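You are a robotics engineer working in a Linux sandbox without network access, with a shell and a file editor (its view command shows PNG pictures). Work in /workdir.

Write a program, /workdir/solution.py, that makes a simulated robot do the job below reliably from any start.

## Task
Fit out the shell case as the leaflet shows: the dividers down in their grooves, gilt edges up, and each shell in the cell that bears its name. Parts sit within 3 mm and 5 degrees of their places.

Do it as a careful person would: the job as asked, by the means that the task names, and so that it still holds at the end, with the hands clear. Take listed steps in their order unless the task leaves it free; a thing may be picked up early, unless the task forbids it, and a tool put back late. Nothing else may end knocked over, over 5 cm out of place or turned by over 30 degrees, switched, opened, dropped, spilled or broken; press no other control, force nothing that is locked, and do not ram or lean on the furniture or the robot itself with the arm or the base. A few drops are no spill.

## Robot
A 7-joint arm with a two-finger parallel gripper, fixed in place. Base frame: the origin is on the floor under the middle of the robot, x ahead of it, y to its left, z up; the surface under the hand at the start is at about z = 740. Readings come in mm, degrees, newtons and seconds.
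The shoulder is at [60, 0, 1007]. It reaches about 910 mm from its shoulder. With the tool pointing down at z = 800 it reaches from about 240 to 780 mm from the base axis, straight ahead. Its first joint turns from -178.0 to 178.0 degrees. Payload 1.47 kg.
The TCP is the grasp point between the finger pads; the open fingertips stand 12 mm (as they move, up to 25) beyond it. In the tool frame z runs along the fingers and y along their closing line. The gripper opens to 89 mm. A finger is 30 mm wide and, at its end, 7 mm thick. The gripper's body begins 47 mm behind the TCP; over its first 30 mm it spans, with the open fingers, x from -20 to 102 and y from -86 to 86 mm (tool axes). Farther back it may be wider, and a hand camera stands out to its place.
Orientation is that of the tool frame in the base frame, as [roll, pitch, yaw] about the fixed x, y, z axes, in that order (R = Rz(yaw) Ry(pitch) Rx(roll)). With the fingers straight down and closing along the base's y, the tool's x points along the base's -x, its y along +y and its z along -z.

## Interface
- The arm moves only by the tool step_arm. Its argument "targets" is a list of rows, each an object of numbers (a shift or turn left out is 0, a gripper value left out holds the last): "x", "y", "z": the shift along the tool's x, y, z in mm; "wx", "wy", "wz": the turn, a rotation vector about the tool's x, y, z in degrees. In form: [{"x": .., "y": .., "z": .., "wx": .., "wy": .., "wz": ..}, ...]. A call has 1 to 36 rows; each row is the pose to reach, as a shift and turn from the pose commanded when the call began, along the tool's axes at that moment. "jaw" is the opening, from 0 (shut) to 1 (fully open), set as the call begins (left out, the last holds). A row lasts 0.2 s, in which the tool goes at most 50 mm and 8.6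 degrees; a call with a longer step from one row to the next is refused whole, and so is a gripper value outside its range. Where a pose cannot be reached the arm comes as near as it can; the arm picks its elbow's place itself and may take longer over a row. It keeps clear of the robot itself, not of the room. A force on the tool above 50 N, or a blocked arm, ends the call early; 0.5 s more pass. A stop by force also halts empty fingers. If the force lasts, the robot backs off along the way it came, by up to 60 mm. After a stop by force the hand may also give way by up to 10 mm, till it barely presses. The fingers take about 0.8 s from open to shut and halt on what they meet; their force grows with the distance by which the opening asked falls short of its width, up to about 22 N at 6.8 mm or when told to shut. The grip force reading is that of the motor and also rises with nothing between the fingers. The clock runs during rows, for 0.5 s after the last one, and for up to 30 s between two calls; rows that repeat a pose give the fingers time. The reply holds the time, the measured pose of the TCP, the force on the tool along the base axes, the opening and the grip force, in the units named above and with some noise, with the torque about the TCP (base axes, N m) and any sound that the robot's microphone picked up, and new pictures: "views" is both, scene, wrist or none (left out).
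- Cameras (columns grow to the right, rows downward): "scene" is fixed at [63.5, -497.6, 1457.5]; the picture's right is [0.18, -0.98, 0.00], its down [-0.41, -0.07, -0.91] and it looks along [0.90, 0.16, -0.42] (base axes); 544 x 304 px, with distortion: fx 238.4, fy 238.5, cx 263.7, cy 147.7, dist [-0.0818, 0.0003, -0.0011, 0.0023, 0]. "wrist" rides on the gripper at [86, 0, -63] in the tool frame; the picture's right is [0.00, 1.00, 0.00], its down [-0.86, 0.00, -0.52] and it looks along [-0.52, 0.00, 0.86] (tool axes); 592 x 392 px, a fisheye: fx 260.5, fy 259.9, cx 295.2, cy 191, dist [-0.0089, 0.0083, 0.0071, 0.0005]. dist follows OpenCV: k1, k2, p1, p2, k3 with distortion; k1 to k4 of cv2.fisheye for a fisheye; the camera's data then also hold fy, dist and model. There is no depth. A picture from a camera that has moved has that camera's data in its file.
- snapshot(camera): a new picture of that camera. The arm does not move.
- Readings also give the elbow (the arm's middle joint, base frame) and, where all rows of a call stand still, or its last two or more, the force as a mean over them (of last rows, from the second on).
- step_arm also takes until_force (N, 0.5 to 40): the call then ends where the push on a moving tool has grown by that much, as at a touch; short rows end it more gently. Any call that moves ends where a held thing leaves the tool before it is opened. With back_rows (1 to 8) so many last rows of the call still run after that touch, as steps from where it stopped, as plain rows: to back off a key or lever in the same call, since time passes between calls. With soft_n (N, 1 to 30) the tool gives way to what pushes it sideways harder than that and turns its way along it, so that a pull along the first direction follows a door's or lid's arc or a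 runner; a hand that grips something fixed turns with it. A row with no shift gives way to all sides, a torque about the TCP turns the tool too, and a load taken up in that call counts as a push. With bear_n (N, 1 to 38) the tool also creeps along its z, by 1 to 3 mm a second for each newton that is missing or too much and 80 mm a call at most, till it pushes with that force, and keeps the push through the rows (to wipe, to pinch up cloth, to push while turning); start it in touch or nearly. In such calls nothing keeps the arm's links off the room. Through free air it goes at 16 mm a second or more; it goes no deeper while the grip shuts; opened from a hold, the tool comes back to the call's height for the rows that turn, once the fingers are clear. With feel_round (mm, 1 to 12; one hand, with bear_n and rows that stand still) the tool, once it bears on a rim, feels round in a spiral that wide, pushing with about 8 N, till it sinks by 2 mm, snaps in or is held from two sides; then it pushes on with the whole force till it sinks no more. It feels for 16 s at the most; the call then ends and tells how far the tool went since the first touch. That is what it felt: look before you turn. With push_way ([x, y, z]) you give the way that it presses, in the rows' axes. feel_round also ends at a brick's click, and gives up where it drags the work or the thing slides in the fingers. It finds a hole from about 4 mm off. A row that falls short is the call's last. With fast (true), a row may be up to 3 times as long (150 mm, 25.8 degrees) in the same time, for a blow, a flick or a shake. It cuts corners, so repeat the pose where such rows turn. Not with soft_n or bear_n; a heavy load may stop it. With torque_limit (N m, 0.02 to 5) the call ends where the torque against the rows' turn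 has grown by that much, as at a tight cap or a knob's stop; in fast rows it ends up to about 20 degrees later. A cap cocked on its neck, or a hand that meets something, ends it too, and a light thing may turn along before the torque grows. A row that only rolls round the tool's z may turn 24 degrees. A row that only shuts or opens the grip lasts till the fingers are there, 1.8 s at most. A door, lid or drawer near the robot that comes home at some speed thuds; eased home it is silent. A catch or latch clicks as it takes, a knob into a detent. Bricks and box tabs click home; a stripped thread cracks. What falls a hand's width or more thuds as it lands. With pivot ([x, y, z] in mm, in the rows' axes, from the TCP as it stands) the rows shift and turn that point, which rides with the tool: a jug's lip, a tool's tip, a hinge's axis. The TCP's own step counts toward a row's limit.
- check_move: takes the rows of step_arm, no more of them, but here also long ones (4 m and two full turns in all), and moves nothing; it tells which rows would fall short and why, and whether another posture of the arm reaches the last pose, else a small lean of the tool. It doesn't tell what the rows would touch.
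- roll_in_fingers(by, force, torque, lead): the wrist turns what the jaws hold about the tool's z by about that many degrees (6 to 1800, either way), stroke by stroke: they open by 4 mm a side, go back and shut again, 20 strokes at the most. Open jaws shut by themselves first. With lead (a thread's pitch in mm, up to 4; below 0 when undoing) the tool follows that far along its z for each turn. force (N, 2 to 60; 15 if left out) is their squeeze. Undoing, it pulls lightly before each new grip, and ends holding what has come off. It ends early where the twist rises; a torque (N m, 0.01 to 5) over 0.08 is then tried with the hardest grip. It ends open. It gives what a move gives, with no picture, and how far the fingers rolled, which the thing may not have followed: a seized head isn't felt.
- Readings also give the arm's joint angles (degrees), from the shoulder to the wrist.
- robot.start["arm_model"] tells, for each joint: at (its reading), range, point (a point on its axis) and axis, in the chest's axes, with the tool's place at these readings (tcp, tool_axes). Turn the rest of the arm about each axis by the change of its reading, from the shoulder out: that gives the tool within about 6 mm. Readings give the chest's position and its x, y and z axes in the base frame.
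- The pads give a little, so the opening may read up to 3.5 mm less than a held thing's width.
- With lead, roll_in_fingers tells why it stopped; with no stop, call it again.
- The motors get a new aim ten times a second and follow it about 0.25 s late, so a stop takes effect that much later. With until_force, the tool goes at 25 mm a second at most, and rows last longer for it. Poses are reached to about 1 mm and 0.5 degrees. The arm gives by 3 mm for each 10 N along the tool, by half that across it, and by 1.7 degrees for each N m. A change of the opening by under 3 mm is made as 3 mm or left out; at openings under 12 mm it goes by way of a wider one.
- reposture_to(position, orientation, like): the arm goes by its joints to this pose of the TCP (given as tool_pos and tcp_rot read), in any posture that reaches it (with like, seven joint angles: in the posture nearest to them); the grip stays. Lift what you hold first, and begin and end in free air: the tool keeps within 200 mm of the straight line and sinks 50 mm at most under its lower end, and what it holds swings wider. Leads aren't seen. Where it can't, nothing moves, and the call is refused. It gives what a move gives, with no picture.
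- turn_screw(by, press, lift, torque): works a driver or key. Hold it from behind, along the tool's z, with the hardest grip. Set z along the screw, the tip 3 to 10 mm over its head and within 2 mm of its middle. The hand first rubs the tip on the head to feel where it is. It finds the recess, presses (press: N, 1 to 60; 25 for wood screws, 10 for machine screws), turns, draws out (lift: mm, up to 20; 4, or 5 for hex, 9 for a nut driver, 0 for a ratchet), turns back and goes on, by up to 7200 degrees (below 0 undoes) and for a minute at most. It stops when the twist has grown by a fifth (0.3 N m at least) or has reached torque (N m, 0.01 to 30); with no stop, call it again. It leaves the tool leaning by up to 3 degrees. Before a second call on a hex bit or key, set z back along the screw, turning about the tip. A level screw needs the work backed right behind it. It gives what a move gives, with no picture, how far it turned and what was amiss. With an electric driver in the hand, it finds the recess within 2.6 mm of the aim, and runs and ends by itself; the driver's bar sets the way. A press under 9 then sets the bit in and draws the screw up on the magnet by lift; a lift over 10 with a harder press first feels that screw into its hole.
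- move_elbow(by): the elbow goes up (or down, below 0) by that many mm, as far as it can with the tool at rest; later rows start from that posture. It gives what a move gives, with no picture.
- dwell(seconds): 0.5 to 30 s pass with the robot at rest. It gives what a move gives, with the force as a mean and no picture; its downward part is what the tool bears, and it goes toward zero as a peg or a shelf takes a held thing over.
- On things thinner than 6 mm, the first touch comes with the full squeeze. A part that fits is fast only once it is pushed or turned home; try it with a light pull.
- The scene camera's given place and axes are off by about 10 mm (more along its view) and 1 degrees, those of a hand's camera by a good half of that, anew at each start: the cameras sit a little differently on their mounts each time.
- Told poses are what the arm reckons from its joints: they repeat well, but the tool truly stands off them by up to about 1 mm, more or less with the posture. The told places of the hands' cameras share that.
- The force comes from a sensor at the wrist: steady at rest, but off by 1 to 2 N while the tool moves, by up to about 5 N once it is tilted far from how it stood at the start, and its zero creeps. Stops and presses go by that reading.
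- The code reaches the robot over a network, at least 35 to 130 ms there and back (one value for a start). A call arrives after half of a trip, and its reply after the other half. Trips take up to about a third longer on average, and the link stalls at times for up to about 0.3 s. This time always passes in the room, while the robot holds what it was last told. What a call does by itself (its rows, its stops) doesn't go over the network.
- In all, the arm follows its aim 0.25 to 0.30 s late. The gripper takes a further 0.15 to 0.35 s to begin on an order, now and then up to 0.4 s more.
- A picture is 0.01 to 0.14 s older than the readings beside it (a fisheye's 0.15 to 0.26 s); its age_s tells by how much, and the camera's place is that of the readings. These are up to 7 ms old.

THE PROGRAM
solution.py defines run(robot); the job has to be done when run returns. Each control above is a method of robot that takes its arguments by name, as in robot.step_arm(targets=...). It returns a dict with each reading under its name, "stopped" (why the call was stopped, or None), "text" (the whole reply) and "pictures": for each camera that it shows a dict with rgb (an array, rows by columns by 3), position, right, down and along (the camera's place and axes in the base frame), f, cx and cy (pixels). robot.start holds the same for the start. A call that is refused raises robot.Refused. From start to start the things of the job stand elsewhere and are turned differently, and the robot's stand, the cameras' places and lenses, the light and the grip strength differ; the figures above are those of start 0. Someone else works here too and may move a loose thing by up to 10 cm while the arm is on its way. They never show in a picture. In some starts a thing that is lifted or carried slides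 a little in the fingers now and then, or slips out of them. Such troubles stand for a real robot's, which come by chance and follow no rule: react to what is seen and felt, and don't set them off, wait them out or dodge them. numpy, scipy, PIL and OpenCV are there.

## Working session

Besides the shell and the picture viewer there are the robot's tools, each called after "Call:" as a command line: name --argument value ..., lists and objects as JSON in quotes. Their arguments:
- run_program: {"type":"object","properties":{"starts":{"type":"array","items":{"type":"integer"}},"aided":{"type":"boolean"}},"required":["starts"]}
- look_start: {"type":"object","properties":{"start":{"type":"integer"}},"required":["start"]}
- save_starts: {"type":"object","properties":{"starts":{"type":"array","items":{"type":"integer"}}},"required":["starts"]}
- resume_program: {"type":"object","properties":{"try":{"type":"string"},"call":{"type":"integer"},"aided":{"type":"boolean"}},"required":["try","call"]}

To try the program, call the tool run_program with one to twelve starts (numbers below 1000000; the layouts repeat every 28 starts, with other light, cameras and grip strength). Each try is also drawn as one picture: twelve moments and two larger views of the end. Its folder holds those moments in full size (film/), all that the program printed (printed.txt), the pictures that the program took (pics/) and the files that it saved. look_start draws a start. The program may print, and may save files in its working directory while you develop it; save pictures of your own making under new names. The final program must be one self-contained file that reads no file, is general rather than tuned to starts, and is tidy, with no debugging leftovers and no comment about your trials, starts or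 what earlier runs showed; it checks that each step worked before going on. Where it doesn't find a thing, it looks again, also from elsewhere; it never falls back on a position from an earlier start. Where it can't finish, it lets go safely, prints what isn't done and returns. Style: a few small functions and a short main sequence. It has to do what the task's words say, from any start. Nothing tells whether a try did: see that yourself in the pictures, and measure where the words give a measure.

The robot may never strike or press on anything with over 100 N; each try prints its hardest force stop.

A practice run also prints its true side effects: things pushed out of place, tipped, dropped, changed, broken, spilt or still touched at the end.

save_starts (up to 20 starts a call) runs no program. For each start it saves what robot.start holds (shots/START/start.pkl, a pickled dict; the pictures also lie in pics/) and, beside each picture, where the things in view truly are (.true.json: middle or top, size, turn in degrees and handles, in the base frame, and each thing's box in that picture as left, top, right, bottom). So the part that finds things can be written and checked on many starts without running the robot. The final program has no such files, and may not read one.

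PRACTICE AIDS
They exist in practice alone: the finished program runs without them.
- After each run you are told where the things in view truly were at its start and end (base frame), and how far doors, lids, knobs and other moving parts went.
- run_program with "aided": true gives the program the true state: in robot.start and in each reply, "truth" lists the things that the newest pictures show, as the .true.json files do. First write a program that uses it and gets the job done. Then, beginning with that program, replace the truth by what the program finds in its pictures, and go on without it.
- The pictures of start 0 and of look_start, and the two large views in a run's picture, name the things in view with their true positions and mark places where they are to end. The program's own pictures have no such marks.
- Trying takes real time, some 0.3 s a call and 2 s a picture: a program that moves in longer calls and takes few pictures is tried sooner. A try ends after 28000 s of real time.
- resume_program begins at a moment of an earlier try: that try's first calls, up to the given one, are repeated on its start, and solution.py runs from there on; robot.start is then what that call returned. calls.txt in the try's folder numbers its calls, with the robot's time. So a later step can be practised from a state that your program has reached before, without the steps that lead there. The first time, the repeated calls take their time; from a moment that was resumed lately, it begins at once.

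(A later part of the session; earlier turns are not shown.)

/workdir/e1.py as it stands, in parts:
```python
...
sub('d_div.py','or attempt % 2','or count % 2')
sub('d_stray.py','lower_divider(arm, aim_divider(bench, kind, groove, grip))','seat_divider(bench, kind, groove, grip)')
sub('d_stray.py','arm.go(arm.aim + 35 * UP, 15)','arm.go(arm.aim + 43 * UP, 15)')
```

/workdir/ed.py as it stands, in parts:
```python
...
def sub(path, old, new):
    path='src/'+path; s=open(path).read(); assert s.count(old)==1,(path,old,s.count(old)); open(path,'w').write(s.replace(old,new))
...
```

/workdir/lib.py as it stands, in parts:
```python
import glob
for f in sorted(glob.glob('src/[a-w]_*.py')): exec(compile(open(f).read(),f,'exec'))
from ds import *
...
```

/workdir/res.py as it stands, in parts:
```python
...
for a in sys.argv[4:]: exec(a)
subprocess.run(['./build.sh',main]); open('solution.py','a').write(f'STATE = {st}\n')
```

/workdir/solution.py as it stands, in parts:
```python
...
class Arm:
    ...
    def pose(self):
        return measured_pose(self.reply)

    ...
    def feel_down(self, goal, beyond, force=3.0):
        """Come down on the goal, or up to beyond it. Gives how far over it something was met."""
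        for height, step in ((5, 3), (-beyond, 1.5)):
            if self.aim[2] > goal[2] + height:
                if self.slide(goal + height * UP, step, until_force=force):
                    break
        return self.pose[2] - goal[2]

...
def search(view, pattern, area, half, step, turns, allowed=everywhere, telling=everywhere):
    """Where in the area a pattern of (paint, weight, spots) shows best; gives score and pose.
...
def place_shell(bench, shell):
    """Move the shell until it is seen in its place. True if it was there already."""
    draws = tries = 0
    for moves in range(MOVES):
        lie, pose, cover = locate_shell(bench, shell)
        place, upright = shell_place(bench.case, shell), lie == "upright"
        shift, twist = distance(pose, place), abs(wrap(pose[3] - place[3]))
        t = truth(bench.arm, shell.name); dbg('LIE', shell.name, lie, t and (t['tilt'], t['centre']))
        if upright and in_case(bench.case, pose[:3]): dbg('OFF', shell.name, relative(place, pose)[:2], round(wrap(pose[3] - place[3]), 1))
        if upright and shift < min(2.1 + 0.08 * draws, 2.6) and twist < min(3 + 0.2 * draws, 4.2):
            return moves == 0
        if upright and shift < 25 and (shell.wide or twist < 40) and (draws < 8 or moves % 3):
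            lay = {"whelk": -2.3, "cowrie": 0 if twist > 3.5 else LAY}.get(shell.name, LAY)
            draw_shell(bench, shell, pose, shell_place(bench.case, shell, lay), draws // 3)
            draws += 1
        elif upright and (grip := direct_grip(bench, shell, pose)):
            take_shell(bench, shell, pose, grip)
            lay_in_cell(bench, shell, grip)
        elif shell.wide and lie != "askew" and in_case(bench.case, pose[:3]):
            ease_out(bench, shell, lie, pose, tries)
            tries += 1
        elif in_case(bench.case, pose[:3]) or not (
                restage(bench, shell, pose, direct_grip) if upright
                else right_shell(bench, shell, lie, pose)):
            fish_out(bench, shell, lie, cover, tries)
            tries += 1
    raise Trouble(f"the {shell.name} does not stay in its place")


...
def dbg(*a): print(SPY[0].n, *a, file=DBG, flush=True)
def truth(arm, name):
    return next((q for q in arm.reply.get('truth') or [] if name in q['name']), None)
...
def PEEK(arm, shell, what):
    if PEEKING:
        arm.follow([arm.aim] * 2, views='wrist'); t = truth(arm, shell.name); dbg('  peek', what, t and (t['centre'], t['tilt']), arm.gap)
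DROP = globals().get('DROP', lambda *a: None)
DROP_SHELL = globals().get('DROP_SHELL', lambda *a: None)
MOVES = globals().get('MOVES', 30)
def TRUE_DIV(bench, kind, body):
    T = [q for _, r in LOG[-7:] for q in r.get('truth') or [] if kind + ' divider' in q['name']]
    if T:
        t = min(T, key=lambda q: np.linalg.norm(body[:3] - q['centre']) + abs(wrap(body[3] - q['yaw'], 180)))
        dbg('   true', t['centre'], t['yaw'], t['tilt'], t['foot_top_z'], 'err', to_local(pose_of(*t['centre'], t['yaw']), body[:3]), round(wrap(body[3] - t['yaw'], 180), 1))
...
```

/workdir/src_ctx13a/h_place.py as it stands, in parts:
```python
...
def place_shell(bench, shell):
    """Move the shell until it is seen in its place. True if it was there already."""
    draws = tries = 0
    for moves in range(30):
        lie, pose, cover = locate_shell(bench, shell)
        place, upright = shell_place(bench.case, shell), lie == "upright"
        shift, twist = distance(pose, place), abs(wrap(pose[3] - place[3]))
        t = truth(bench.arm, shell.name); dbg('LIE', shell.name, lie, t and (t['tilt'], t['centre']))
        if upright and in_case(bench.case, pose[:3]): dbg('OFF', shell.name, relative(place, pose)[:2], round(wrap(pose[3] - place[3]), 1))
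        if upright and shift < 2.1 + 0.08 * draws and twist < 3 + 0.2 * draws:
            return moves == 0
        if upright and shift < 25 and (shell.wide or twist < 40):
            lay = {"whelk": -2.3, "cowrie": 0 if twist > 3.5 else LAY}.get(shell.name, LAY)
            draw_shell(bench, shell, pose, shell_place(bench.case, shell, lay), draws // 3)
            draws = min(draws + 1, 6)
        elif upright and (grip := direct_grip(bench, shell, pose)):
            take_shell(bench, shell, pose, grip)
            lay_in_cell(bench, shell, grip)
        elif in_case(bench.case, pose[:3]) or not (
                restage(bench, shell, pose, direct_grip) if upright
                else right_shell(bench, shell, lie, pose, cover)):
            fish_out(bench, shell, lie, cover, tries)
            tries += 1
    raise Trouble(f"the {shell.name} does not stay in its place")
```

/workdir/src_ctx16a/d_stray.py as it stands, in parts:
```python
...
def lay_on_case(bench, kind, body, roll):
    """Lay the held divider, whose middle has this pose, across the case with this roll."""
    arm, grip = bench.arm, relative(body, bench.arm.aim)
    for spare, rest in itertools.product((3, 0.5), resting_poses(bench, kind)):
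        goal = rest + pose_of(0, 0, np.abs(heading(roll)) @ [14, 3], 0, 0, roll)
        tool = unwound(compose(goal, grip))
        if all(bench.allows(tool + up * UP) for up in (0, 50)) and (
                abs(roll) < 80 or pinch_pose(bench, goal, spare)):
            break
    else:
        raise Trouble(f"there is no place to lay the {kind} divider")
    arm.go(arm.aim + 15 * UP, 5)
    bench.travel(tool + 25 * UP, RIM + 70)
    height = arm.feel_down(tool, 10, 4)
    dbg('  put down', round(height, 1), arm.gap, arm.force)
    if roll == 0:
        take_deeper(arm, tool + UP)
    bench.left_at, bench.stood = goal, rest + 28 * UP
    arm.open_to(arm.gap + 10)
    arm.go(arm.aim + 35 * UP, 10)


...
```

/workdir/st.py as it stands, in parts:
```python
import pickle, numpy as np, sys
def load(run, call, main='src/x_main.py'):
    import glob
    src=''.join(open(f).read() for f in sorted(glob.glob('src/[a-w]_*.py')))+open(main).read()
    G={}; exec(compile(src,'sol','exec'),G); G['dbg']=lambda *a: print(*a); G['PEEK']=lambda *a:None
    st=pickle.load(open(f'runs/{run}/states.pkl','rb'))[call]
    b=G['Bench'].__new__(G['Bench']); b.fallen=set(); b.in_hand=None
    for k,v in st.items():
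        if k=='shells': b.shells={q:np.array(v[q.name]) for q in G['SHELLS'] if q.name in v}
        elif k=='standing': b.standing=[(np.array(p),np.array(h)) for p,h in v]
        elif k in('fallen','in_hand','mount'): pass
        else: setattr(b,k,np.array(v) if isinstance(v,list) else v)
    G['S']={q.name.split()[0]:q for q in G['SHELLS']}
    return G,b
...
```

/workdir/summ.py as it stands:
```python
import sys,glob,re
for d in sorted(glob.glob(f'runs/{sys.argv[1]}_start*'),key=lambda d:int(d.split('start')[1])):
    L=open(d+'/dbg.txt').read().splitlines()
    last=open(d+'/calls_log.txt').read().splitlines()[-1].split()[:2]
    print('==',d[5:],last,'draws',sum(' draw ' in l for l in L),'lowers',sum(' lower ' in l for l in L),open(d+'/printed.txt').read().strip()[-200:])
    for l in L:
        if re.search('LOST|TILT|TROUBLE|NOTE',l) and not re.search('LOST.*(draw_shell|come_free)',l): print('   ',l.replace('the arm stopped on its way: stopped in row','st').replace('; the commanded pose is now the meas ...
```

```bash
cd /workdir && python - <<'E'
from ed import *
sub('d_stray.py','''    height = arm.feel_down(tool, 10, 4)
    dbg('  put down', round(height, 1), arm.gap, arm.force)''','''    arm.feel_down(tool, 10, 4)
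    dbg('  put down', round(arm.pose[2] - tool[2], 1), arm.gap, arm.force)''')
E
cat > final.py <<'E'
# final.py : build the tidy program from the sources, and lint it
import glob, re, ast, builtins, sys
text = ''.join(open(f).read() for f in sorted(glob.glob('src/[a-w]_*.py')) + ['src/x_main.py'])
out = []
for l in text.split('\n'):
    s = l.strip()
    if re.match(r'(dbg|PEEK|DROP|DROP_SHELL|TRUE_DIV)\(', s) or s.startswith('t = truth(') or re.match(r'if .*: dbg\(', s):
        continue
    out.append(l.replace('range(MOVES)', 'range(30)'))
text = '\n'.join(out).rstrip('\n') + '\n'
assert not re.search(r'dbg|PEEK|DROP|TRUE_|truth|MOVES|traceback|pickle|open\(', text)
tree = ast.parse(text)
loads = [n.id for n in ast.walk(tree) if isinstance(n, ast.Name) and isinstance(n.ctx, ast.Load)]
attrs = [n.attr for n in ast.walk(tree) if isinstance(n, ast.Attribute) and isinstance(n.ctx, ast.Load)]
for n in ast.walk(tree):
    if isinstance(n, ast.FunctionDef):
        if n.name not in loads + attrs and not n.name.startswith('__') and n.name != 'run': print('unused function', n.name)
        st = {m.id for m in ast.walk(n) if isinstance(m, ast.Name) and isinstance(m.ctx, ast.Store)} | {a.arg for a in n.args.args}
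        ld = {m.id for m in ast.walk(n) if isinstance(m, ast.Name) and isinstance(m.ctx, ast.Load)}
        for v in st - ld - {'_', 'self'}: print('unused variable', n.name, v)
    if isinstance(n, ast.Attribute) and isinstance(n.ctx, ast.Store) and n.attr not in attrs: print('unused attribute', n.attr)
defined = set(dir(builtins))
for n in ast.walk(tree):
    if isinstance(n, (ast.FunctionDef, ast.ClassDef)): defined.add(n.name)
    if isinstance(n, ast.Name) and isinstance(n.ctx, ast.Store): defined.add(n.id)
    if isinstance(n, ast.arg): defined.add(n.arg)
    if isinstance(n, ast.alias): defined.add(n.asname or n.name)
    if isinstance(n, ast.ExceptHandler) and n.name: defined.add(n.name)
print('undefined', set(loads) - defined)
for n in tree.body:
    if isinstance(n, ast.Assign):
        for m in ast.walk(n):
            if isinstance(m, ast.Name) and isinstance(m.ctx, ast.Store) and m.id not in loads: print('unused constant', m.id)
L = text.split('\n')
print(len(L), 'lines; over 100:', sum(len(l) > 100 for l in L), 'max', max(map(len, L)))
print('longest functions', sorted(((n.end_lineno - n.lineno + 1, n.name) for n in ast.walk(tree) if isinstance(n, ast.FunctionDef)), reverse=True)[:8])
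open(sys.argv[1] if len(sys.argv) > 1 else 'solution.py', 'w').write(text)
E
python final.py final_solution.py; awk 'length>100 {print FILENAME": "FNR": "length}' final_solution.py | wc -l; grep -n "#" final_solution.py
```

```text
unused variable everywhere points
unused variable sees points
undefined set()
2138 lines; over 100: 47 max 112
longest functions [(34, 'fit'), (33, 'lift_out'), (29, 'fit_divider'), (28, 'settle'), (27, 'turn_over'), (27, 'cover_grips'), (26, 'view_shell'), (26, 'draw_shell')]
47
26:# ---------------------------------------------------------------- geometry
136:# ---------------------------------------------------------------- pictures
204:# ---------------------------------------------------------------- the arm
303:# ---------------------------------------------------------------- finding things by colour
366:# ---------------------------------------------------------------- measuring things by their edges
429:# ---------------------------------------------------------------- the case and the leaflet
491:# ---------------------------------------------------------------- keeping clear
540:# ---------------------------------------------------------------- looking around
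717:# ---------------------------------------------------------------- the dividers
970:# ---------------------------------------------------------------- a divider that has slipped out
1240:# ---------------------------------------------------------------- the shells
1450:# ---------------------------------------------------------------- moving the shells
1693:# ---------------------------------------------------------------- shells that have slipped out
1976:# ---------------------------------------------------------------- each shell to its place
2094:# ---------------------------------------------------------------- the job
```

```bash
cd /workdir && ./build.sh src/x_main.py && awk 'length>105 {print FNR": "$0}' final_solution.py
```

```text
1020:                       (np.dstack([x, 3 * across, 14 * side + 0 * x]), [0, 0, 6 * side], 1 + (side > 0), 1)]
1074:         for level in [max(spot[2] - 7, TABLE)] + [RIM + 2] * int(spot[2] < RIM < spot[2] + height / 2 - 6):
1075:             tips = pose_of(*spot[:2], level + 15 * heading(pitch)[1], aligned(body, azimuth(spot))[3], pitch)
1120:         if all(bench.allows(pose, 52, spare) and clearance(pose, 52, around) > 2 + spare for pose in way):
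1314:     Shell("starfish", (0, 0), (155, 42, 32), 14, 2.5, fivefold((27.5, 0), (21.3, 4), (10.2, 7.4), (10.4, 19)),
1315:           5, [(-13.9, 11.6), (14.1, 0.4), (4.5, -8.1), (-12.4, 5.8), (8.2, -1.9), (-0.7, 8.1), (8.8, -16.4)]),
1653:         goal, twist = moved(pose, *off[:2] * (1 + 1.2 / max(shift, 2))), twist + np.clip(twist / 2, -2, 2)
1896:     arm.follow([hinged(axis, pitch, width, back * (55 - pitch) / 70) for pitch in np.linspace(55, -15, 11)[1:]])
1983:         return best_of(spot_shell(view, shell, bench.case, list(bench.shells.values())) for view in views)
```

Call:
run_program --starts '[378,379,380,381,382,383,384,385,386,387,388,389]'

```text
start 378: the program ran to its end; ended at 1424 s after 871 calls; force stops 0; side effects: none; picture: runs/083_start378/film.png
truly, at the start (base frame, mm): shell case middle [546.0, 155.0, 757.0], turned -94.0 degrees; long divider middle [474.0, 495.0, 760.0], turned 28.0 degrees; long divider middle [496.0, 453.0, 760.0], turned 28.0 degrees; short divider middle [519.0, 410.0, 760.0], turned 28.0 degrees; short divider middle [541.0, 368.0, 760.0], turned 28.0 degrees; small scallop shell middle [339.0, -148.0, 747.0], turned 105.0 degrees; small whelk shell middle [636.0, -44.0, 753.0], turned -100.0 degrees; small cockle shell middle [351.0, -9.0, 750.0], turned -146.0 degrees; small cowrie shell middle [501.0, -216.0, 750.0], turned 82.0 degrees; small red starfish middle [822.0, -128.0, 747.0], turned 60.0 degrees; small moon snail shell middle [612.0, -265.0, 750.0], turned 78.0 degrees; small turret shell middle [537.0, -115.0, 749.0], turned -56.0 degrees; small urchin shell middle [425.0, -28.0, 751.0], turned 3.0 degrees; small olive shell middle [658.0, -186.0, 750.0], turned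 -23.0 degrees
truly, at the end (base frame, mm): shell case middle [545.0, 154.0, 757.0], turned -94.0 degrees; long divider middle [579.0, 152.0, 760.0], turned 86.0 degrees; long divider middle [510.0, 157.0, 760.0], turned 86.0 degrees; short divider middle [542.0, 115.0, 760.0], turned -4.0 degrees; short divider middle [548.0, 195.0, 760.0], turned 176.0 degrees; small scallop shell middle [616.0, 230.0, 753.0], turned -94.0 degrees; small whelk shell middle [611.0, 150.0, 759.0], turned -94.0 degrees; small cockle shell middle [603.0, 69.0, 756.0], turned -95.0 degrees; small cowrie shell middle [548.0, 235.0, 756.0], turned -95.0 degrees; small red starfish middle [541.0, 155.0, 753.0], turned -94.0 degrees; small moon snail shell middle [534.0, 74.0, 756.0], turned -93.0 degrees; small turret shell middle [478.0, 243.0, 755.0], turned -94.0 degrees; small urchin shell middle [471.0, 160.0, 757.0], turned -95.0 degrees; small olive shell middle [465.0, 79.0, 756.0], turned -93.0 degrees; divider block middle [508.0, 432.0, 747.0], turned 28.0 degrees; shell case leaflet middle [846.0, 175.0, 873.0], turned -84.0 degrees
The case is fitted out.

start 379: the program ran to its end; ended at 968 s after 643 calls; force stops 0; side effects: none; picture: runs/083_start379/film.png
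truly, at the start (base frame, mm): shell case middle [567.0, -1.0, 757.0], turned -84.0 degrees; long divider middle [588.0, 369.0, 760.0], turned 18.0 degrees; long divider middle [603.0, 323.0, 760.0], turned 18.0 degrees; short divider middle [618.0, 278.0, 760.0], turned 18.0 degrees; short divider middle [633.0, 232.0, 760.0], turned 18.0 degrees; small scallop shell middle [480.0, -447.0, 747.0], turned -18.0 degrees; small whelk shell middle [571.0, -219.0, 753.0], turned 49.0 degrees; small cockle shell middle [394.0, -111.0, 750.0], turned 109.0 degrees; small cowrie shell middle [721.0, -431.0, 750.0], turned -16.0 degrees; small red starfish middle [664.0, -258.0, 747.0], turned 163.0 degrees; small moon snail shell middle [787.0, -332.0, 750.0], turned -173.0 degrees; small turret shell middle [772.0, -237.0, 749.0], turned -22.0 degrees; small urchin shell middle [363.0, -218.0, 751.0], turned -117.0 degrees; small olive shell middle [800.0, -110.0, 750.0], turned 15.0 degrees; divider block middle [611.0, 300.0, 747.0], turned 18.0 degrees
truly, at the end (base frame, mm): shell case middle [566.0, -2.0, 757.0], turned -84.0 degrees; long divider middle [600.0, 2.0, 760.0], turned -84.0 degrees; long divider middle [531.0, -5.0, 760.0], turned -84.0 degrees; short divider middle [570.0, -41.0, 760.0], turned 6.0 degrees; short divider middle [561.0, 39.0, 760.0], turned 6.0 degrees; small scallop shell middle [622.0, 86.0, 753.0], turned -82.0 degrees; small whelk shell middle [631.0, 4.0, 759.0], turned -83.0 degrees; small cockle shell middle [640.0, -75.0, 756.0], turned -85.0 degrees; small cowrie shell middle [554.0, 78.0, 756.0], turned -83.0 degrees; small red starfish middle [562.0, -2.0, 753.0], turned -83.0 degrees; small moon snail shell middle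 [570.0, -83.0, 756.0], turned -85.0 degrees; small turret shell middle [484.0, 73.0, 755.0], turned -84.0 degrees; small urchin shell middle [494.0, -10.0, 757.0], turned -84.0 degrees; small olive shell middle [502.0, -91.0, 756.0], turned -84.0 degrees; divider block middle [611.0, 300.0, 747.0], turned 18.0 degrees; shell case leaflet middle [955.0, -2.0, 873.0], turned -89.0 degrees
The case is fitted out.

start 380: the program ran to its end; ended at 967 s after 625 calls; force stops 0; side effects: none; picture: runs/083_start380/film.png
truly, at the start (base frame, mm): shell case middle [605.0, 150.0, 757.0], turned -90.0 degrees; long divider middle [557.0, 509.0, 760.0], turned -18.0 degrees; long divider middle [543.0, 464.0, 760.0], turned -18.0 degrees; short divider middle [528.0, 418.0, 760.0], turned -18.0 degrees; short divider middle [514.0, 372.0, 760.0], turned -18.0 degrees; small scallop shell middle [519.0, -127.0, 747.0], turned 41.0 degrees; small whelk shell middle [810.0, -62.0, 753.0], turned 150.0 degrees; small cockle shell middle [394.0, 170.0, 750.0], turned -138.0 degrees; small cowrie shell middle [806.0, -145.0, 750.0], turned -35.0 degrees; small red starfish middle [608.0, -106.0, 747.0], turned 56.0 degrees; small moon snail shell middle [565.0, -238.0, 750.0], turned -115.0 degrees; small turret shell middle [732.0, -63.0, 749.0], turned -98.0 degrees; small urchin shell middle [707.0, -207.0, 751.0], turned -55.0 degrees; small olive shell middle [635.0, -243.0, 750.0], turned 13.0 degrees
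truly, at the end (base frame, mm): shell case middle [604.0, 150.0, 757.0], turned -90.0 degrees; long divider middle [639.0, 150.0, 760.0], turned 90.0 degrees; long divider middle [570.0, 150.0, 760.0], turned 90.0 degrees; short divider middle [604.0, 110.0, 760.0], turned 0.0 degrees; short divider middle [604.0, 191.0, 760.0], turned 0.0 degrees; small scallop shell middle [670.0, 231.0, 753.0], turned -87.0 degrees; small whelk shell middle [670.0, 150.0, 759.0], turned -89.0 degrees; small cockle shell middle [670.0, 69.0, 756.0], turned -90.0 degrees; small cowrie shell middle [600.0, 230.0, 756.0], turned -88.0 degrees; small red starfish middle [601.0, 149.0, 753.0], turned -91.0 degrees; small moon snail shell middle [601.0, 70.0, 756.0], turned -91.0 degrees; small turret shell middle [531.0, 232.0, 755.0], turned -90.0 degrees; small urchin shell middle [532.0, 149.0, 757.0], turned -89.0 degrees; small olive shell middle [532.0, 69.0, 756.0], turned -91.0 degrees; shell case leaflet middle [907.0, 210.0, 873.0], turned -97.0 degrees; divider block middle [536.0, 441.0, 747.0], turned -18.0 degrees
The case is fitted out.

start 381: the program ran to its end; ended at 984 s after 660 calls; force stops 0; side effects: none; picture: runs/083_start381/film.png
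truly, at the start (base frame, mm): shell case middle [560.0, 146.0, 757.0], turned -88.0 degrees; long divider middle [505.0, 494.0, 760.0], turned 26.0 degrees; long divider middle [526.0, 451.0, 760.0], turned 26.0 degrees; short divider middle [547.0, 408.0, 760.0], turned 26.0 degrees; short divider middle [568.0, 365.0, 760.0], turned 26.0 degrees; small scallop shell middle [275.0, 98.0, 747.0], turned -64.0 degrees; small whelk shell middle [739.0, 207.0, 753.0], turned 81.0 degrees; small cockle shell middle [435.0, -242.0, 750.0], turned -145.0 degrees; small cowrie shell middle [625.0, -126.0, 750.0], turned 67.0 degrees; small red starfish middle [741.0, -56.0, 747.0], turned 154.0 degrees; small moon snail shell middle [746.0, 39.0, 750.0], turned 72.0 degrees; small turret shell middle [465.0, -75.0, 749.0], turned -144.0 degrees; small urchin shell middle [543.0, -49.0, 751.0], turned -37.0 degrees; small olive shell middle [263.0, -44.0, 750.0], turned 80.0 degrees; divider block middle [537.0, 429.0, 747.0], turned 26.0 degrees
truly, at the end (base frame, mm): shell case middle [559.0, 146.0, 757.0], turned -88.0 degrees; long divider middle [593.0, 147.0, 760.0], turned 92.0 degrees; long divider middle [524.0, 145.0, 760.0], turned 92.0 degrees; short divider middle [561.0, 106.0, 760.0], turned 2.0 degrees; short divider middle [558.0, 187.0, 760.0], turned 2.0 degrees; small scallop shell middle [622.0, 229.0, 753.0], turned -87.0 degrees; small whelk shell middle [625.0, 147.0, 759.0], turned -87.0 degrees; small cockle shell middle [628.0, 67.0, 756.0], turned -89.0 degrees; small cowrie shell middle [553.0, 226.0, 756.0], turned -91.0 degrees; small red starfish middle [556.0, 145.0, 753.0], turned -88.0 degrees; small moon snail shell middle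 [556.0, 65.0, 756.0], turned -87.0 degrees; small turret shell middle [484.0, 225.0, 755.0], turned -88.0 degrees; small urchin shell middle [486.0, 145.0, 757.0], turned -88.0 degrees; small olive shell middle [489.0, 62.0, 756.0], turned -89.0 degrees; divider block middle [537.0, 429.0, 747.0], turned 26.0 degrees; shell case leaflet middle [904.0, 106.0, 873.0], turned -88.0 degrees
The case is fitted out.

start 382: the program ran to its end; ended at 909 s after 594 calls; force stops 0; side effects: none; picture: runs/083_start382/film.png
truly, at the start (base frame, mm): shell case middle [549.0, 257.0, 757.0], turned -92.0 degrees; long divider middle [542.0, 615.0, 760.0], turned -12.0 degrees; long divider middle [532.0, 568.0, 760.0], turned -12.0 degrees; short divider middle [522.0, 521.0, 760.0], turned -12.0 degrees; short divider middle [512.0, 475.0, 760.0], turned -12.0 degrees; small scallop shell middle [430.0, -102.0, 747.0], turned -86.0 degrees; small whelk shell middle [765.0, -154.0, 753.0], turned -57.0 degrees; small cockle shell middle [368.0, 187.0, 750.0], turned -175.0 degrees; small cowrie shell middle [361.0, -53.0, 750.0], turned 174.0 degrees; small red starfish middle [593.0, 14.0, 747.0], turned 52.0 degrees; small moon snail shell middle [707.0, -49.0, 750.0], turned 84.0 degrees; small turret shell middle [420.0, 84.0, 749.0], turned 164.0 degrees; small urchin shell middle [716.0, 128.0, 751.0], turned -61.0 degrees; small olive shell middle [585.0, -61.0, 750.0], turned -173.0 degrees
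truly, at the end (base frame, mm): shell case middle [548.0, 257.0, 757.0], turned -92.0 degrees; long divider middle [582.0, 256.0, 760.0], turned 88.0 degrees; long divider middle [513.0, 258.0, 760.0], turned 88.0 degrees; short divider middle [546.0, 217.0, 760.0], turned -2.0 degrees; short divider middle [549.0, 297.0, 760.0], turned -2.0 degrees; small scallop shell middle [614.0, 336.0, 753.0], turned -90.0 degrees; small whelk shell middle [613.0, 255.0, 759.0], turned -91.0 degrees; small cockle shell middle [609.0, 174.0, 756.0], turned -93.0 degrees; small cowrie shell middle [547.0, 338.0, 756.0], turned -92.0 degrees; small red starfish middle [544.0, 259.0, 753.0], turned -92.0 degrees; small moon snail shell middle [540.0, 177.0, 756.0], turned -91.0 degrees; small turret shell middle [477.0, 342.0, 755.0], turned -92.0 degrees; small urchin shell middle [475.0, 260.0, 757.0], turned -91.0 degrees; small olive shell middle [471.0, 180.0, 756.0], turned -93.0 degrees; shell case leaflet middle [867.0, 275.0, 873.0], turned -92.0 degrees; divider block middle [527.0, 545.0, 747.0], turned -12.0 degrees
The case is fitted out.

start 383: the program ran to its end; ended at 1089 s after 733 calls; force stops 0; side effects: none; picture: runs/083_start383/film.png
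truly, at the start (base frame, mm): shell case middle [555.0, 200.0, 757.0], turned -90.0 degrees; long divider middle [524.0, 535.0, 760.0], turned 33.0 degrees; long divider middle [550.0, 495.0, 760.0], turned 33.0 degrees; short divider middle [577.0, 455.0, 760.0], turned 33.0 degrees; short divider middle [603.0, 415.0, 760.0], turned 33.0 degrees; small scallop shell middle [571.0, -144.0, 747.0], turned -34.0 degrees; small whelk shell middle [708.0, -226.0, 753.0], turned -29.0 degrees; small cockle shell middle [507.0, 21.0, 750.0], turned 40.0 degrees; small cowrie shell middle [437.0, -139.0, 750.0], turned 78.0 degrees; small red starfish middle [647.0, -30.0, 747.0], turned -93.0 degrees; small moon snail shell middle [787.0, -61.0, 750.0], turned -71.0 degrees; small turret shell middle [557.0, -246.0, 749.0], turned -146.0 degrees; small urchin shell middle [720.0, 172.0, 751.0], turned 139.0 degrees; small olive shell middle [315.0, 39.0, 750.0], turned -64.0 degrees
truly, at the end (base frame, mm): shell case middle [553.0, 200.0, 757.0], turned -90.0 degrees; long divider middle [588.0, 200.0, 760.0], turned 90.0 degrees; long divider middle [519.0, 200.0, 760.0], turned 90.0 degrees; short divider middle [553.0, 160.0, 760.0], turned 0.0 degrees; short divider middle [554.0, 240.0, 760.0], turned 0.0 degrees; small scallop shell middle [619.0, 282.0, 753.0], turned -88.0 degrees; small whelk shell middle [620.0, 199.0, 759.0], turned -87.0 degrees; small cockle shell middle [619.0, 118.0, 756.0], turned -91.0 degrees; small cowrie shell middle [549.0, 281.0, 756.0], turned -91.0 degrees; small red starfish middle [550.0, 200.0, 753.0], turned -90.0 degrees; small moon snail shell middle [549.0, 118.0, 756.0], turned -92.0 degrees; small turret shell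 middle [480.0, 281.0, 755.0], turned -90.0 degrees; small urchin shell middle [481.0, 200.0, 757.0], turned -90.0 degrees; small olive shell middle [480.0, 119.0, 756.0], turned -90.0 degrees; divider block middle [563.0, 475.0, 747.0], turned 33.0 degrees; shell case leaflet middle [894.0, 195.0, 873.0], turned -91.0 degrees
The case is fitted out.

start 384: the program ran to its end; ended at 981 s after 613 calls; force stops 0; side effects: none; picture: runs/083_start384/film.png
truly, at the start (base frame, mm): shell case middle [575.0, 301.0, 757.0], turned -97.0 degrees; long divider middle [526.0, 664.0, 760.0], turned -19.0 degrees; long divider middle [510.0, 619.0, 760.0], turned -19.0 degrees; short divider middle [494.0, 573.0, 760.0], turned -19.0 degrees; short divider middle [478.0, 528.0, 760.0], turned -19.0 degrees; small scallop shell middle [494.0, -23.0, 747.0], turned -94.0 degrees; small whelk shell middle [623.0, 91.0, 753.0], turned 152.0 degrees; small cockle shell middle [392.0, 24.0, 750.0], turned 46.0 degrees; small cowrie shell middle [360.0, -68.0, 750.0], turned -147.0 degrees; small red starfish middle [472.0, -111.0, 747.0], turned -134.0 degrees; small moon snail shell middle [771.0, 7.0, 750.0], turned -154.0 degrees; small turret shell middle [483.0, 96.0, 749.0], turned 43.0 degrees; small urchin shell middle [744.0, 183.0, 751.0], turned -162.0 degrees; small olive shell middle [788.0, -108.0, 750.0], turned 21.0 degrees; divider block middle [502.0, 596.0, 747.0], turned -19.0 degrees
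truly, at the end (base frame, mm): shell case middle [575.0, 300.0, 757.0], turned -97.0 degrees; long divider middle [609.0, 296.0, 760.0], turned 83.0 degrees; long divider middle [540.0, 304.0, 760.0], turned 83.0 degrees; short divider middle [570.0, 260.0, 760.0], turned -7.0 degrees; short divider middle [580.0, 340.0, 760.0], turned -7.0 degrees; small scallop shell middle [650.0, 373.0, 753.0], turned -96.0 degrees; small whelk shell middle [641.0, 291.0, 759.0], turned -97.0 degrees; small cockle shell middle [630.0, 211.0, 756.0], turned -98.0 degrees; small cowrie shell middle [581.0, 380.0, 756.0], turned -98.0 degrees; small red starfish middle [572.0, 300.0, 753.0], turned -97.0 degrees; small moon snail shell middle [561.0, 219.0, 756.0], turned -98.0 degrees; small turret shell middle [512.0, 391.0, 755.0], turned -97.0 degrees; small urchin shell middle [502.0, 309.0, 757.0], turned -97.0 degrees; small olive shell middle [492.0, 228.0, 756.0], turned -98.0 degrees; shell case leaflet middle [900.0, 282.0, 873.0], turned -94.0 degrees; divider block middle [507.0, 595.0, 747.0], turned -19.0 degrees
The case is fitted out.

start 385: the program ran to its end; ended at 2678 s after 1559 calls; force stops 0; side effects: none; picture: runs/083_start385/film.png
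truly, at the start (base frame, mm): shell case middle [547.0, 320.0, 757.0], turned 175.0 degrees; long divider middle [529.0, 658.0, 760.0], turned 13.0 degrees; long divider middle [540.0, 611.0, 760.0], turned 13.0 degrees; short divider middle [551.0, 564.0, 760.0], turned 13.0 degrees; short divider middle [562.0, 517.0, 760.0], turned 13.0 degrees; small scallop shell middle [393.0, -13.0, 747.0], turned -152.0 degrees; small whelk shell middle [453.0, 145.0, 753.0], turned -85.0 degrees; small cockle shell middle [450.0, -103.0, 750.0], turned -169.0 degrees; small cowrie shell middle [599.0, -96.0, 750.0], turned -89.0 degrees; small red starfish middle [597.0, -16.0, 747.0], turned -109.0 degrees; small moon snail shell middle [705.0, -115.0, 750.0], turned 156.0 degrees; small turret shell middle [526.0, 87.0, 749.0], turned -16.0 degrees; small urchin shell middle [655.0, 132.0, 751.0], turned 112.0 degrees; small olive shell middle [346.0, 200.0, 750.0], turned 42.0 degrees; shell case leaflet middle [871.0, 173.0, 873.0], turned -93.0 degrees
truly, at the end (base frame, mm): shell case middle [554.0, 312.0, 757.0], turned 176.0 degrees; long divider middle [551.0, 278.0, 760.0], turned -5.0 degrees; long divider middle [556.0, 347.0, 760.0], turned -4.0 degrees; short divider middle [514.0, 315.0, 760.0], turned 86.0 degrees; short divider middle [594.0, 309.0, 760.0], turned 86.0 degrees; small scallop shell middle [628.0, 242.0, 753.0], turned 175.0 degrees; small whelk shell middle [547.0, 246.0, 759.0], turned 176.0 degrees; small cockle shell middle [467.0, 255.0, 756.0], turned 175.0 degrees; small cowrie shell middle [633.0, 309.0, 756.0], turned 176.0 degrees; small red starfish middle [554.0, 316.0, 753.0], turned 176.0 degrees; small moon snail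 shell middle [474.0, 324.0, 756.0], turned 175.0 degrees; small turret shell middle [641.0, 379.0, 755.0], turned 175.0 degrees; small urchin shell middle [559.0, 386.0, 757.0], turned 175.0 degrees; small olive shell middle [479.0, 392.0, 756.0], turned 176.0 degrees; shell case leaflet middle [871.0, 173.0, 873.0], turned -93.0 degrees; divider block middle [546.0, 587.0, 747.0], turned 13.0 degrees
The case is fitted out.

start 386: the program ran to its end; ended at 1480 s after 915 calls; force stops 0; side effects: none; picture: runs/083_start386/film.png
truly, at the start (base frame, mm): shell case middle [474.0, 49.0, 757.0], turned -175.0 degrees; long divider middle [657.0, 387.0, 760.0], turned -8.0 degrees; long divider middle [651.0, 339.0, 760.0], turned -8.0 degrees; short divider middle [644.0, 291.0, 760.0], turned -8.0 degrees; short divider middle [637.0, 244.0, 760.0], turned -8.0 degrees; small scallop shell middle [717.0, -127.0, 747.0], turned -114.0 degrees; small whelk shell middle [718.0, -356.0, 753.0], turned -85.0 degrees; small cockle shell middle [539.0, -398.0, 750.0], turned 59.0 degrees; small cowrie shell middle [634.0, -147.0, 750.0], turned -94.0 degrees; small red starfish middle [776.0, -247.0, 747.0], turned 103.0 degrees; small moon snail shell middle [548.0, -141.0, 750.0], turned -107.0 degrees; small turret shell middle [556.0, -289.0, 749.0], turned 78.0 degrees; small urchin shell middle [668.0, 75.0, 751.0], turned 140.0 degrees; small olive shell middle [399.0, -257.0, 750.0], turned 159.0 degrees
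truly, at the end (base frame, mm): shell case middle [474.0, 50.0, 757.0], turned -175.0 degrees; long divider middle [477.0, 16.0, 760.0], turned 5.0 degrees; long divider middle [471.0, 84.0, 760.0], turned 5.0 degrees; short divider middle [434.0, 47.0, 760.0], turned 95.0 degrees; short divider middle [514.0, 53.0, 760.0], turned 95.0 degrees; small scallop shell middle [560.0, -9.0, 753.0], turned -172.0 degrees; small whelk shell middle [479.0, -17.0, 759.0], turned -174.0 degrees; small cockle shell middle [399.0, -21.0, 756.0], turned -176.0 degrees; small cowrie shell middle [554.0, 60.0, 756.0], turned -175.0 degrees; small red starfish middle [473.0, 53.0, 753.0], turned -176.0 degrees; small moon snail shell middle [392.0, 46.0, 756.0], turned -175.0 degrees; small turret shell middle [548.0, 130.0, 755.0], turned -174.0 degrees; small urchin shell middle [468.0, 123.0, 757.0], turned -175.0 degrees; small olive shell middle [388.0, 116.0, 756.0], turned -174.0 degrees; divider block middle [632.0, 287.0, 747.0], turned 4.0 degrees; shell case leaflet middle [898.0, 157.0, 873.0], turned -91.0 degrees
The case is fitted out.

start 387: the program ran to its end; ended at 901 s after 559 calls; force stops 0; side effects: none; picture: runs/083_start387/film.png
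truly, at the start (base frame, mm): shell case middle [608.0, 139.0, 757.0], turned -88.0 degrees; long divider middle [675.0, 483.0, 760.0], turned -23.0 degrees; long divider middle [655.0, 439.0, 760.0], turned -23.0 degrees; short divider middle [636.0, 395.0, 760.0], turned -23.0 degrees; short divider middle [617.0, 350.0, 760.0], turned -23.0 degrees; small scallop shell middle [435.0, -114.0, 747.0], turned -159.0 degrees; small whelk shell middle [643.0, -197.0, 753.0], turned 144.0 degrees; small cockle shell middle [600.0, -312.0, 750.0], turned -179.0 degrees; small cowrie shell middle [437.0, -214.0, 750.0], turned 22.0 degrees; small red starfish middle [778.0, 33.0, 747.0], turned 110.0 degrees; small moon snail shell middle [733.0, -174.0, 750.0], turned 140.0 degrees; small turret shell middle [555.0, -139.0, 749.0], turned -172.0 degrees; small urchin shell middle [659.0, -40.0, 751.0], turned -176.0 degrees; small olive shell middle [534.0, -61.0, 750.0], turned 174.0 degrees; divider block middle [646.0, 417.0, 747.0], turned -23.0 degrees
truly, at the end (base frame, mm): shell case middle [607.0, 139.0, 757.0], turned -88.0 degrees; long divider middle [641.0, 140.0, 760.0], turned 92.0 degrees; long divider middle [573.0, 138.0, 760.0], turned 92.0 degrees; short divider middle [608.0, 99.0, 760.0], turned 2.0 degrees; short divider middle [606.0, 179.0, 760.0], turned 2.0 degrees; small scallop shell middle [670.0, 222.0, 753.0], turned -86.0 degrees; small whelk shell middle [674.0, 140.0, 759.0], turned -88.0 degrees; small cockle shell middle [674.0, 60.0, 756.0], turned -88.0 degrees; small cowrie shell middle [601.0, 219.0, 756.0], turned -89.0 degrees; small red starfish middle [604.0, 139.0, 753.0], turned -88.0 degrees; small moon snail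 shell middle [606.0, 57.0, 756.0], turned -89.0 degrees; small turret shell middle [531.0, 217.0, 755.0], turned -88.0 degrees; small urchin shell middle [534.0, 136.0, 757.0], turned -88.0 degrees; small olive shell middle [537.0, 56.0, 756.0], turned -89.0 degrees; divider block middle [646.0, 417.0, 747.0], turned -23.0 degrees; shell case leaflet middle [947.0, 88.0, 873.0], turned -85.0 degrees
The case is fitted out.

start 388: the program ran to its end; ended at 946 s after 592 calls; force stops 0; side effects: none; picture: runs/083_start388/film.png
truly, at the start (base frame, mm): shell case middle [603.0, 222.0, 757.0], turned 2.0 degrees; long divider middle [554.0, 570.0, 760.0], turned 3.0 degrees; long divider middle [556.0, 522.0, 760.0], turned 3.0 degrees; short divider middle [559.0, 474.0, 760.0], turned 3.0 degrees; short divider middle [561.0, 426.0, 760.0], turned 3.0 degrees; small scallop shell middle [708.0, -74.0, 747.0], turned 71.0 degrees; small whelk shell middle [738.0, -165.0, 753.0], turned 95.0 degrees; small cockle shell middle [495.0, -129.0, 750.0], turned -3.0 degrees; small cowrie shell middle [616.0, 32.0, 750.0], turned -162.0 degrees; small red starfish middle [395.0, -169.0, 747.0], turned -171.0 degrees; small moon snail shell middle [568.0, -234.0, 750.0], turned -145.0 degrees; small turret shell middle [498.0, -46.0, 749.0], turned -111.0 degrees; small urchin shell middle [563.0, -105.0, 751.0], turned 127.0 degrees; small olive shell middle [387.0, 148.0, 750.0], turned -152.0 degrees; divider block middle [558.0, 498.0, 747.0], turned 3.0 degrees
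truly, at the end (base frame, mm): shell case middle [603.0, 221.0, 757.0], turned 2.0 degrees; long divider middle [602.0, 256.0, 760.0], turned -178.0 degrees; long divider middle [605.0, 186.0, 760.0], turned 2.0 degrees; short divider middle [643.0, 223.0, 760.0], turned 92.0 degrees; short divider middle [563.0, 220.0, 760.0], turned 92.0 degrees; small scallop shell middle [522.0, 282.0, 753.0], turned 3.0 degrees; small whelk shell middle [602.0, 287.0, 759.0], turned 3.0 degrees; small cockle shell middle [682.0, 289.0, 756.0], turned 1.0 degrees; small cowrie shell middle [523.0, 214.0, 756.0], turned 2.0 degrees; small red starfish middle [603.0, 218.0, 753.0], turned 2.0 degrees; small moon snail shell middle [684.0, 220.0, 756.0], turned 1.0 degrees; small turret shell middle [526.0, 145.0, 755.0], turned 2.0 degrees; small urchin shell middle [605.0, 147.0, 757.0], turned 1.0 degrees; small olive shell middle [688.0, 151.0, 756.0], turned 2.0 degrees; divider block middle [558.0, 498.0, 747.0], turned 3.0 degrees; shell case leaflet middle [905.0, 155.0, 873.0], turned -93.0 degrees
The case is fitted out.

start 389: the program ran to its end; ended at 2342 s after 1502 calls; force stops 0; side effects: none; picture: runs/083_start389/film.png
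truly, at the start (base frame, mm): shell case middle [509.0, 200.0, 757.0], turned -89.0 degrees; long divider middle [590.0, 538.0, 760.0], turned -8.0 degrees; long divider middle [584.0, 490.0, 760.0], turned -8.0 degrees; short divider middle [577.0, 443.0, 760.0], turned -8.0 degrees; short divider middle [570.0, 395.0, 760.0], turned -8.0 degrees; small scallop shell middle [580.0, -58.0, 747.0], turned -3.0 degrees; small whelk shell middle [761.0, -19.0, 753.0], turned 91.0 degrees; small cockle shell middle [305.0, -82.0, 750.0], turned 127.0 degrees; small cowrie shell middle [836.0, 30.0, 750.0], turned 158.0 degrees; small red starfish middle [668.0, 102.0, 747.0], turned -175.0 degrees; small moon snail shell middle [690.0, -26.0, 750.0], turned -161.0 degrees; small turret shell middle [850.0, -127.0, 749.0], turned -69.0 degrees; small urchin shell middle [550.0, -207.0, 751.0], turned 154.0 degrees; small olive shell middle [447.0, -54.0, 750.0], turned 170.0 degrees
truly, at the end (base frame, mm): shell case middle [509.0, 190.0, 757.0], turned -89.0 degrees; long divider middle [544.0, 191.0, 760.0], turned 91.0 degrees; long divider middle [475.0, 190.0, 760.0], turned 91.0 degrees; short divider middle [511.0, 150.0, 760.0], turned 1.0 degrees; short divider middle [509.0, 231.0, 760.0], turned 1.0 degrees; small scallop shell middle [571.0, 273.0, 753.0], turned -87.0 degrees; small whelk shell middle [575.0, 191.0, 759.0], turned -89.0 degrees; small cockle shell middle [576.0, 110.0, 756.0], turned -90.0 degrees; small cowrie shell middle [503.0, 270.0, 756.0], turned -89.0 degrees; small red starfish middle [506.0, 189.0, 753.0], turned -88.0 degrees; small moon snail shell middle [508.0, 109.0, 756.0], turned -88.0 degrees; small turret shell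 middle [434.0, 271.0, 755.0], turned -89.0 degrees; small urchin shell middle [435.0, 189.0, 757.0], turned -89.0 degrees; small olive shell middle [438.0, 108.0, 756.0], turned -88.0 degrees; divider block middle [580.0, 466.0, 747.0], turned -8.0 degrees; shell case leaflet middle [884.0, 308.0, 873.0], turned -92.0 degrees
The case is fitted out.
```

```bash
cd /workdir && python summ.py 083 | cut -c1-200
```

```text
== 083_start378 ['871', '1423.6'] draws 4 lowers 5 The case is fitted out.
    289 LOST 485.6 place_shell>lay_in_cell>travel [602.8 212.2 811.1 168.1   0.2   0. ] gap 44.7
    289 TROUBLE st 20: the held thing left the tool
    529 TROUBLE the fingers did not get the starfish
    550 LOST 937.7 place_shell>restage>take_shell [ 839.5 -131.9  813.6  -18.2   19.7   -0.2] gap 42.9
    550 TROUBLE st 5: the held thing left the tool
== 083_start379 ['643', '967.6'] draws 2 lowers 10 The case is fitted out.
    278 LOST 445.0 place_shell>lay_in_cell>travel [ 548.9 -190.   810.7   40.3    0.1   -0.1] gap 46.4
    278 TROUBLE st 7: the held thing left the tool
== 083_start380 ['625', '967.1'] draws 1 lowers 17 The case is fitted out.
== 083_start381 ['660', '984.4'] draws 2 lowers 21 The case is fitted out.
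    447 TROUBLE the starfish does not go into its cell
== 083_start382 ['594', '909.3'] draws 3 lowers 9 The case is fitted out.
== 083_start383 ['733', '1089.1'] draws 4 lowers 14 The case is fitted out.
== 083_start384 ['613', '980.9'] draws 2 lowers 6 The case is fitted out.
== 083_start385 ['1559', '2677.7'] draws 13 lowers 4 The case is fitted out.
    947 LOST 1643.5 fish_out>lift_out>open_to [636.5 319.4 796.3  85.4   0.6  -0.8] gap 3.8
    1199 LOST 2119.2 place_shell>fish_out>lift_out [631.  307.7 799.7 -54.   -0.    0. ] gap 0.0
    1199 TROUBLE st 4: the held thing left the tool
== 083_start386 ['915', '1480.3'] draws 4 lowers 4 The case is fitted out.
    69 LOST 111.7 seat_divider>aim_divider>travel [485.7  15.6 836.    5.1  10.2  -0. ] gap 0.0
    69 TROUBLE st 11: the held thing left the tool
    207 LOST 357.2 seat_divider>aim_divider>travel [480.1  86.1 836.4   4.5  10.2   0.1] gap 0.0
    207 TROUBLE st 8: the held thing left the tool
== 083_start387 ['559', '900.9'] draws 1 lowers 5 The case is fitted out.
== 083_start388 ['592', '946.1'] draws 2 lowers 11 The case is fitted out.
== 083_start389 ['1502', '2342.3'] draws 15 lowers 6 The case is fitted out.
    184 LOST 292.9 seat_divider>aim_divider>travel [600.8 391.1 837.5  39.5  24.7   0.1] gap 0.0
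    184 TROUBLE st 6: the held thing left the tool
    266 TROUBLE the fingers did not get the short divider
    544 LOST 905.4 place_shell>lay_in_cell>travel [574.8 174.4 809.9  99.   -0.2  -0.3] gap 44.8
    544 TROUBLE st 5: the held thing left the tool
    609 LOST 1006.6 place_shell>ease_out>lift_out [579.8 191.9 778.1  36.2  -0.    0.2] gap 32.4
    611 TROUBLE the arm stopped on its way: None
    733 TROUBLE the whelk does not go into its cell
    759 TROUBLE the whelk does not go into its cell
    1064 LOST 1756.4 place_shell>lay_in_cell>feel_down [573.5 273.3 798.2 181.3  -0.   -0. ] gap 44.8
    1064 TROUBLE the scallop does not go into its cell
```

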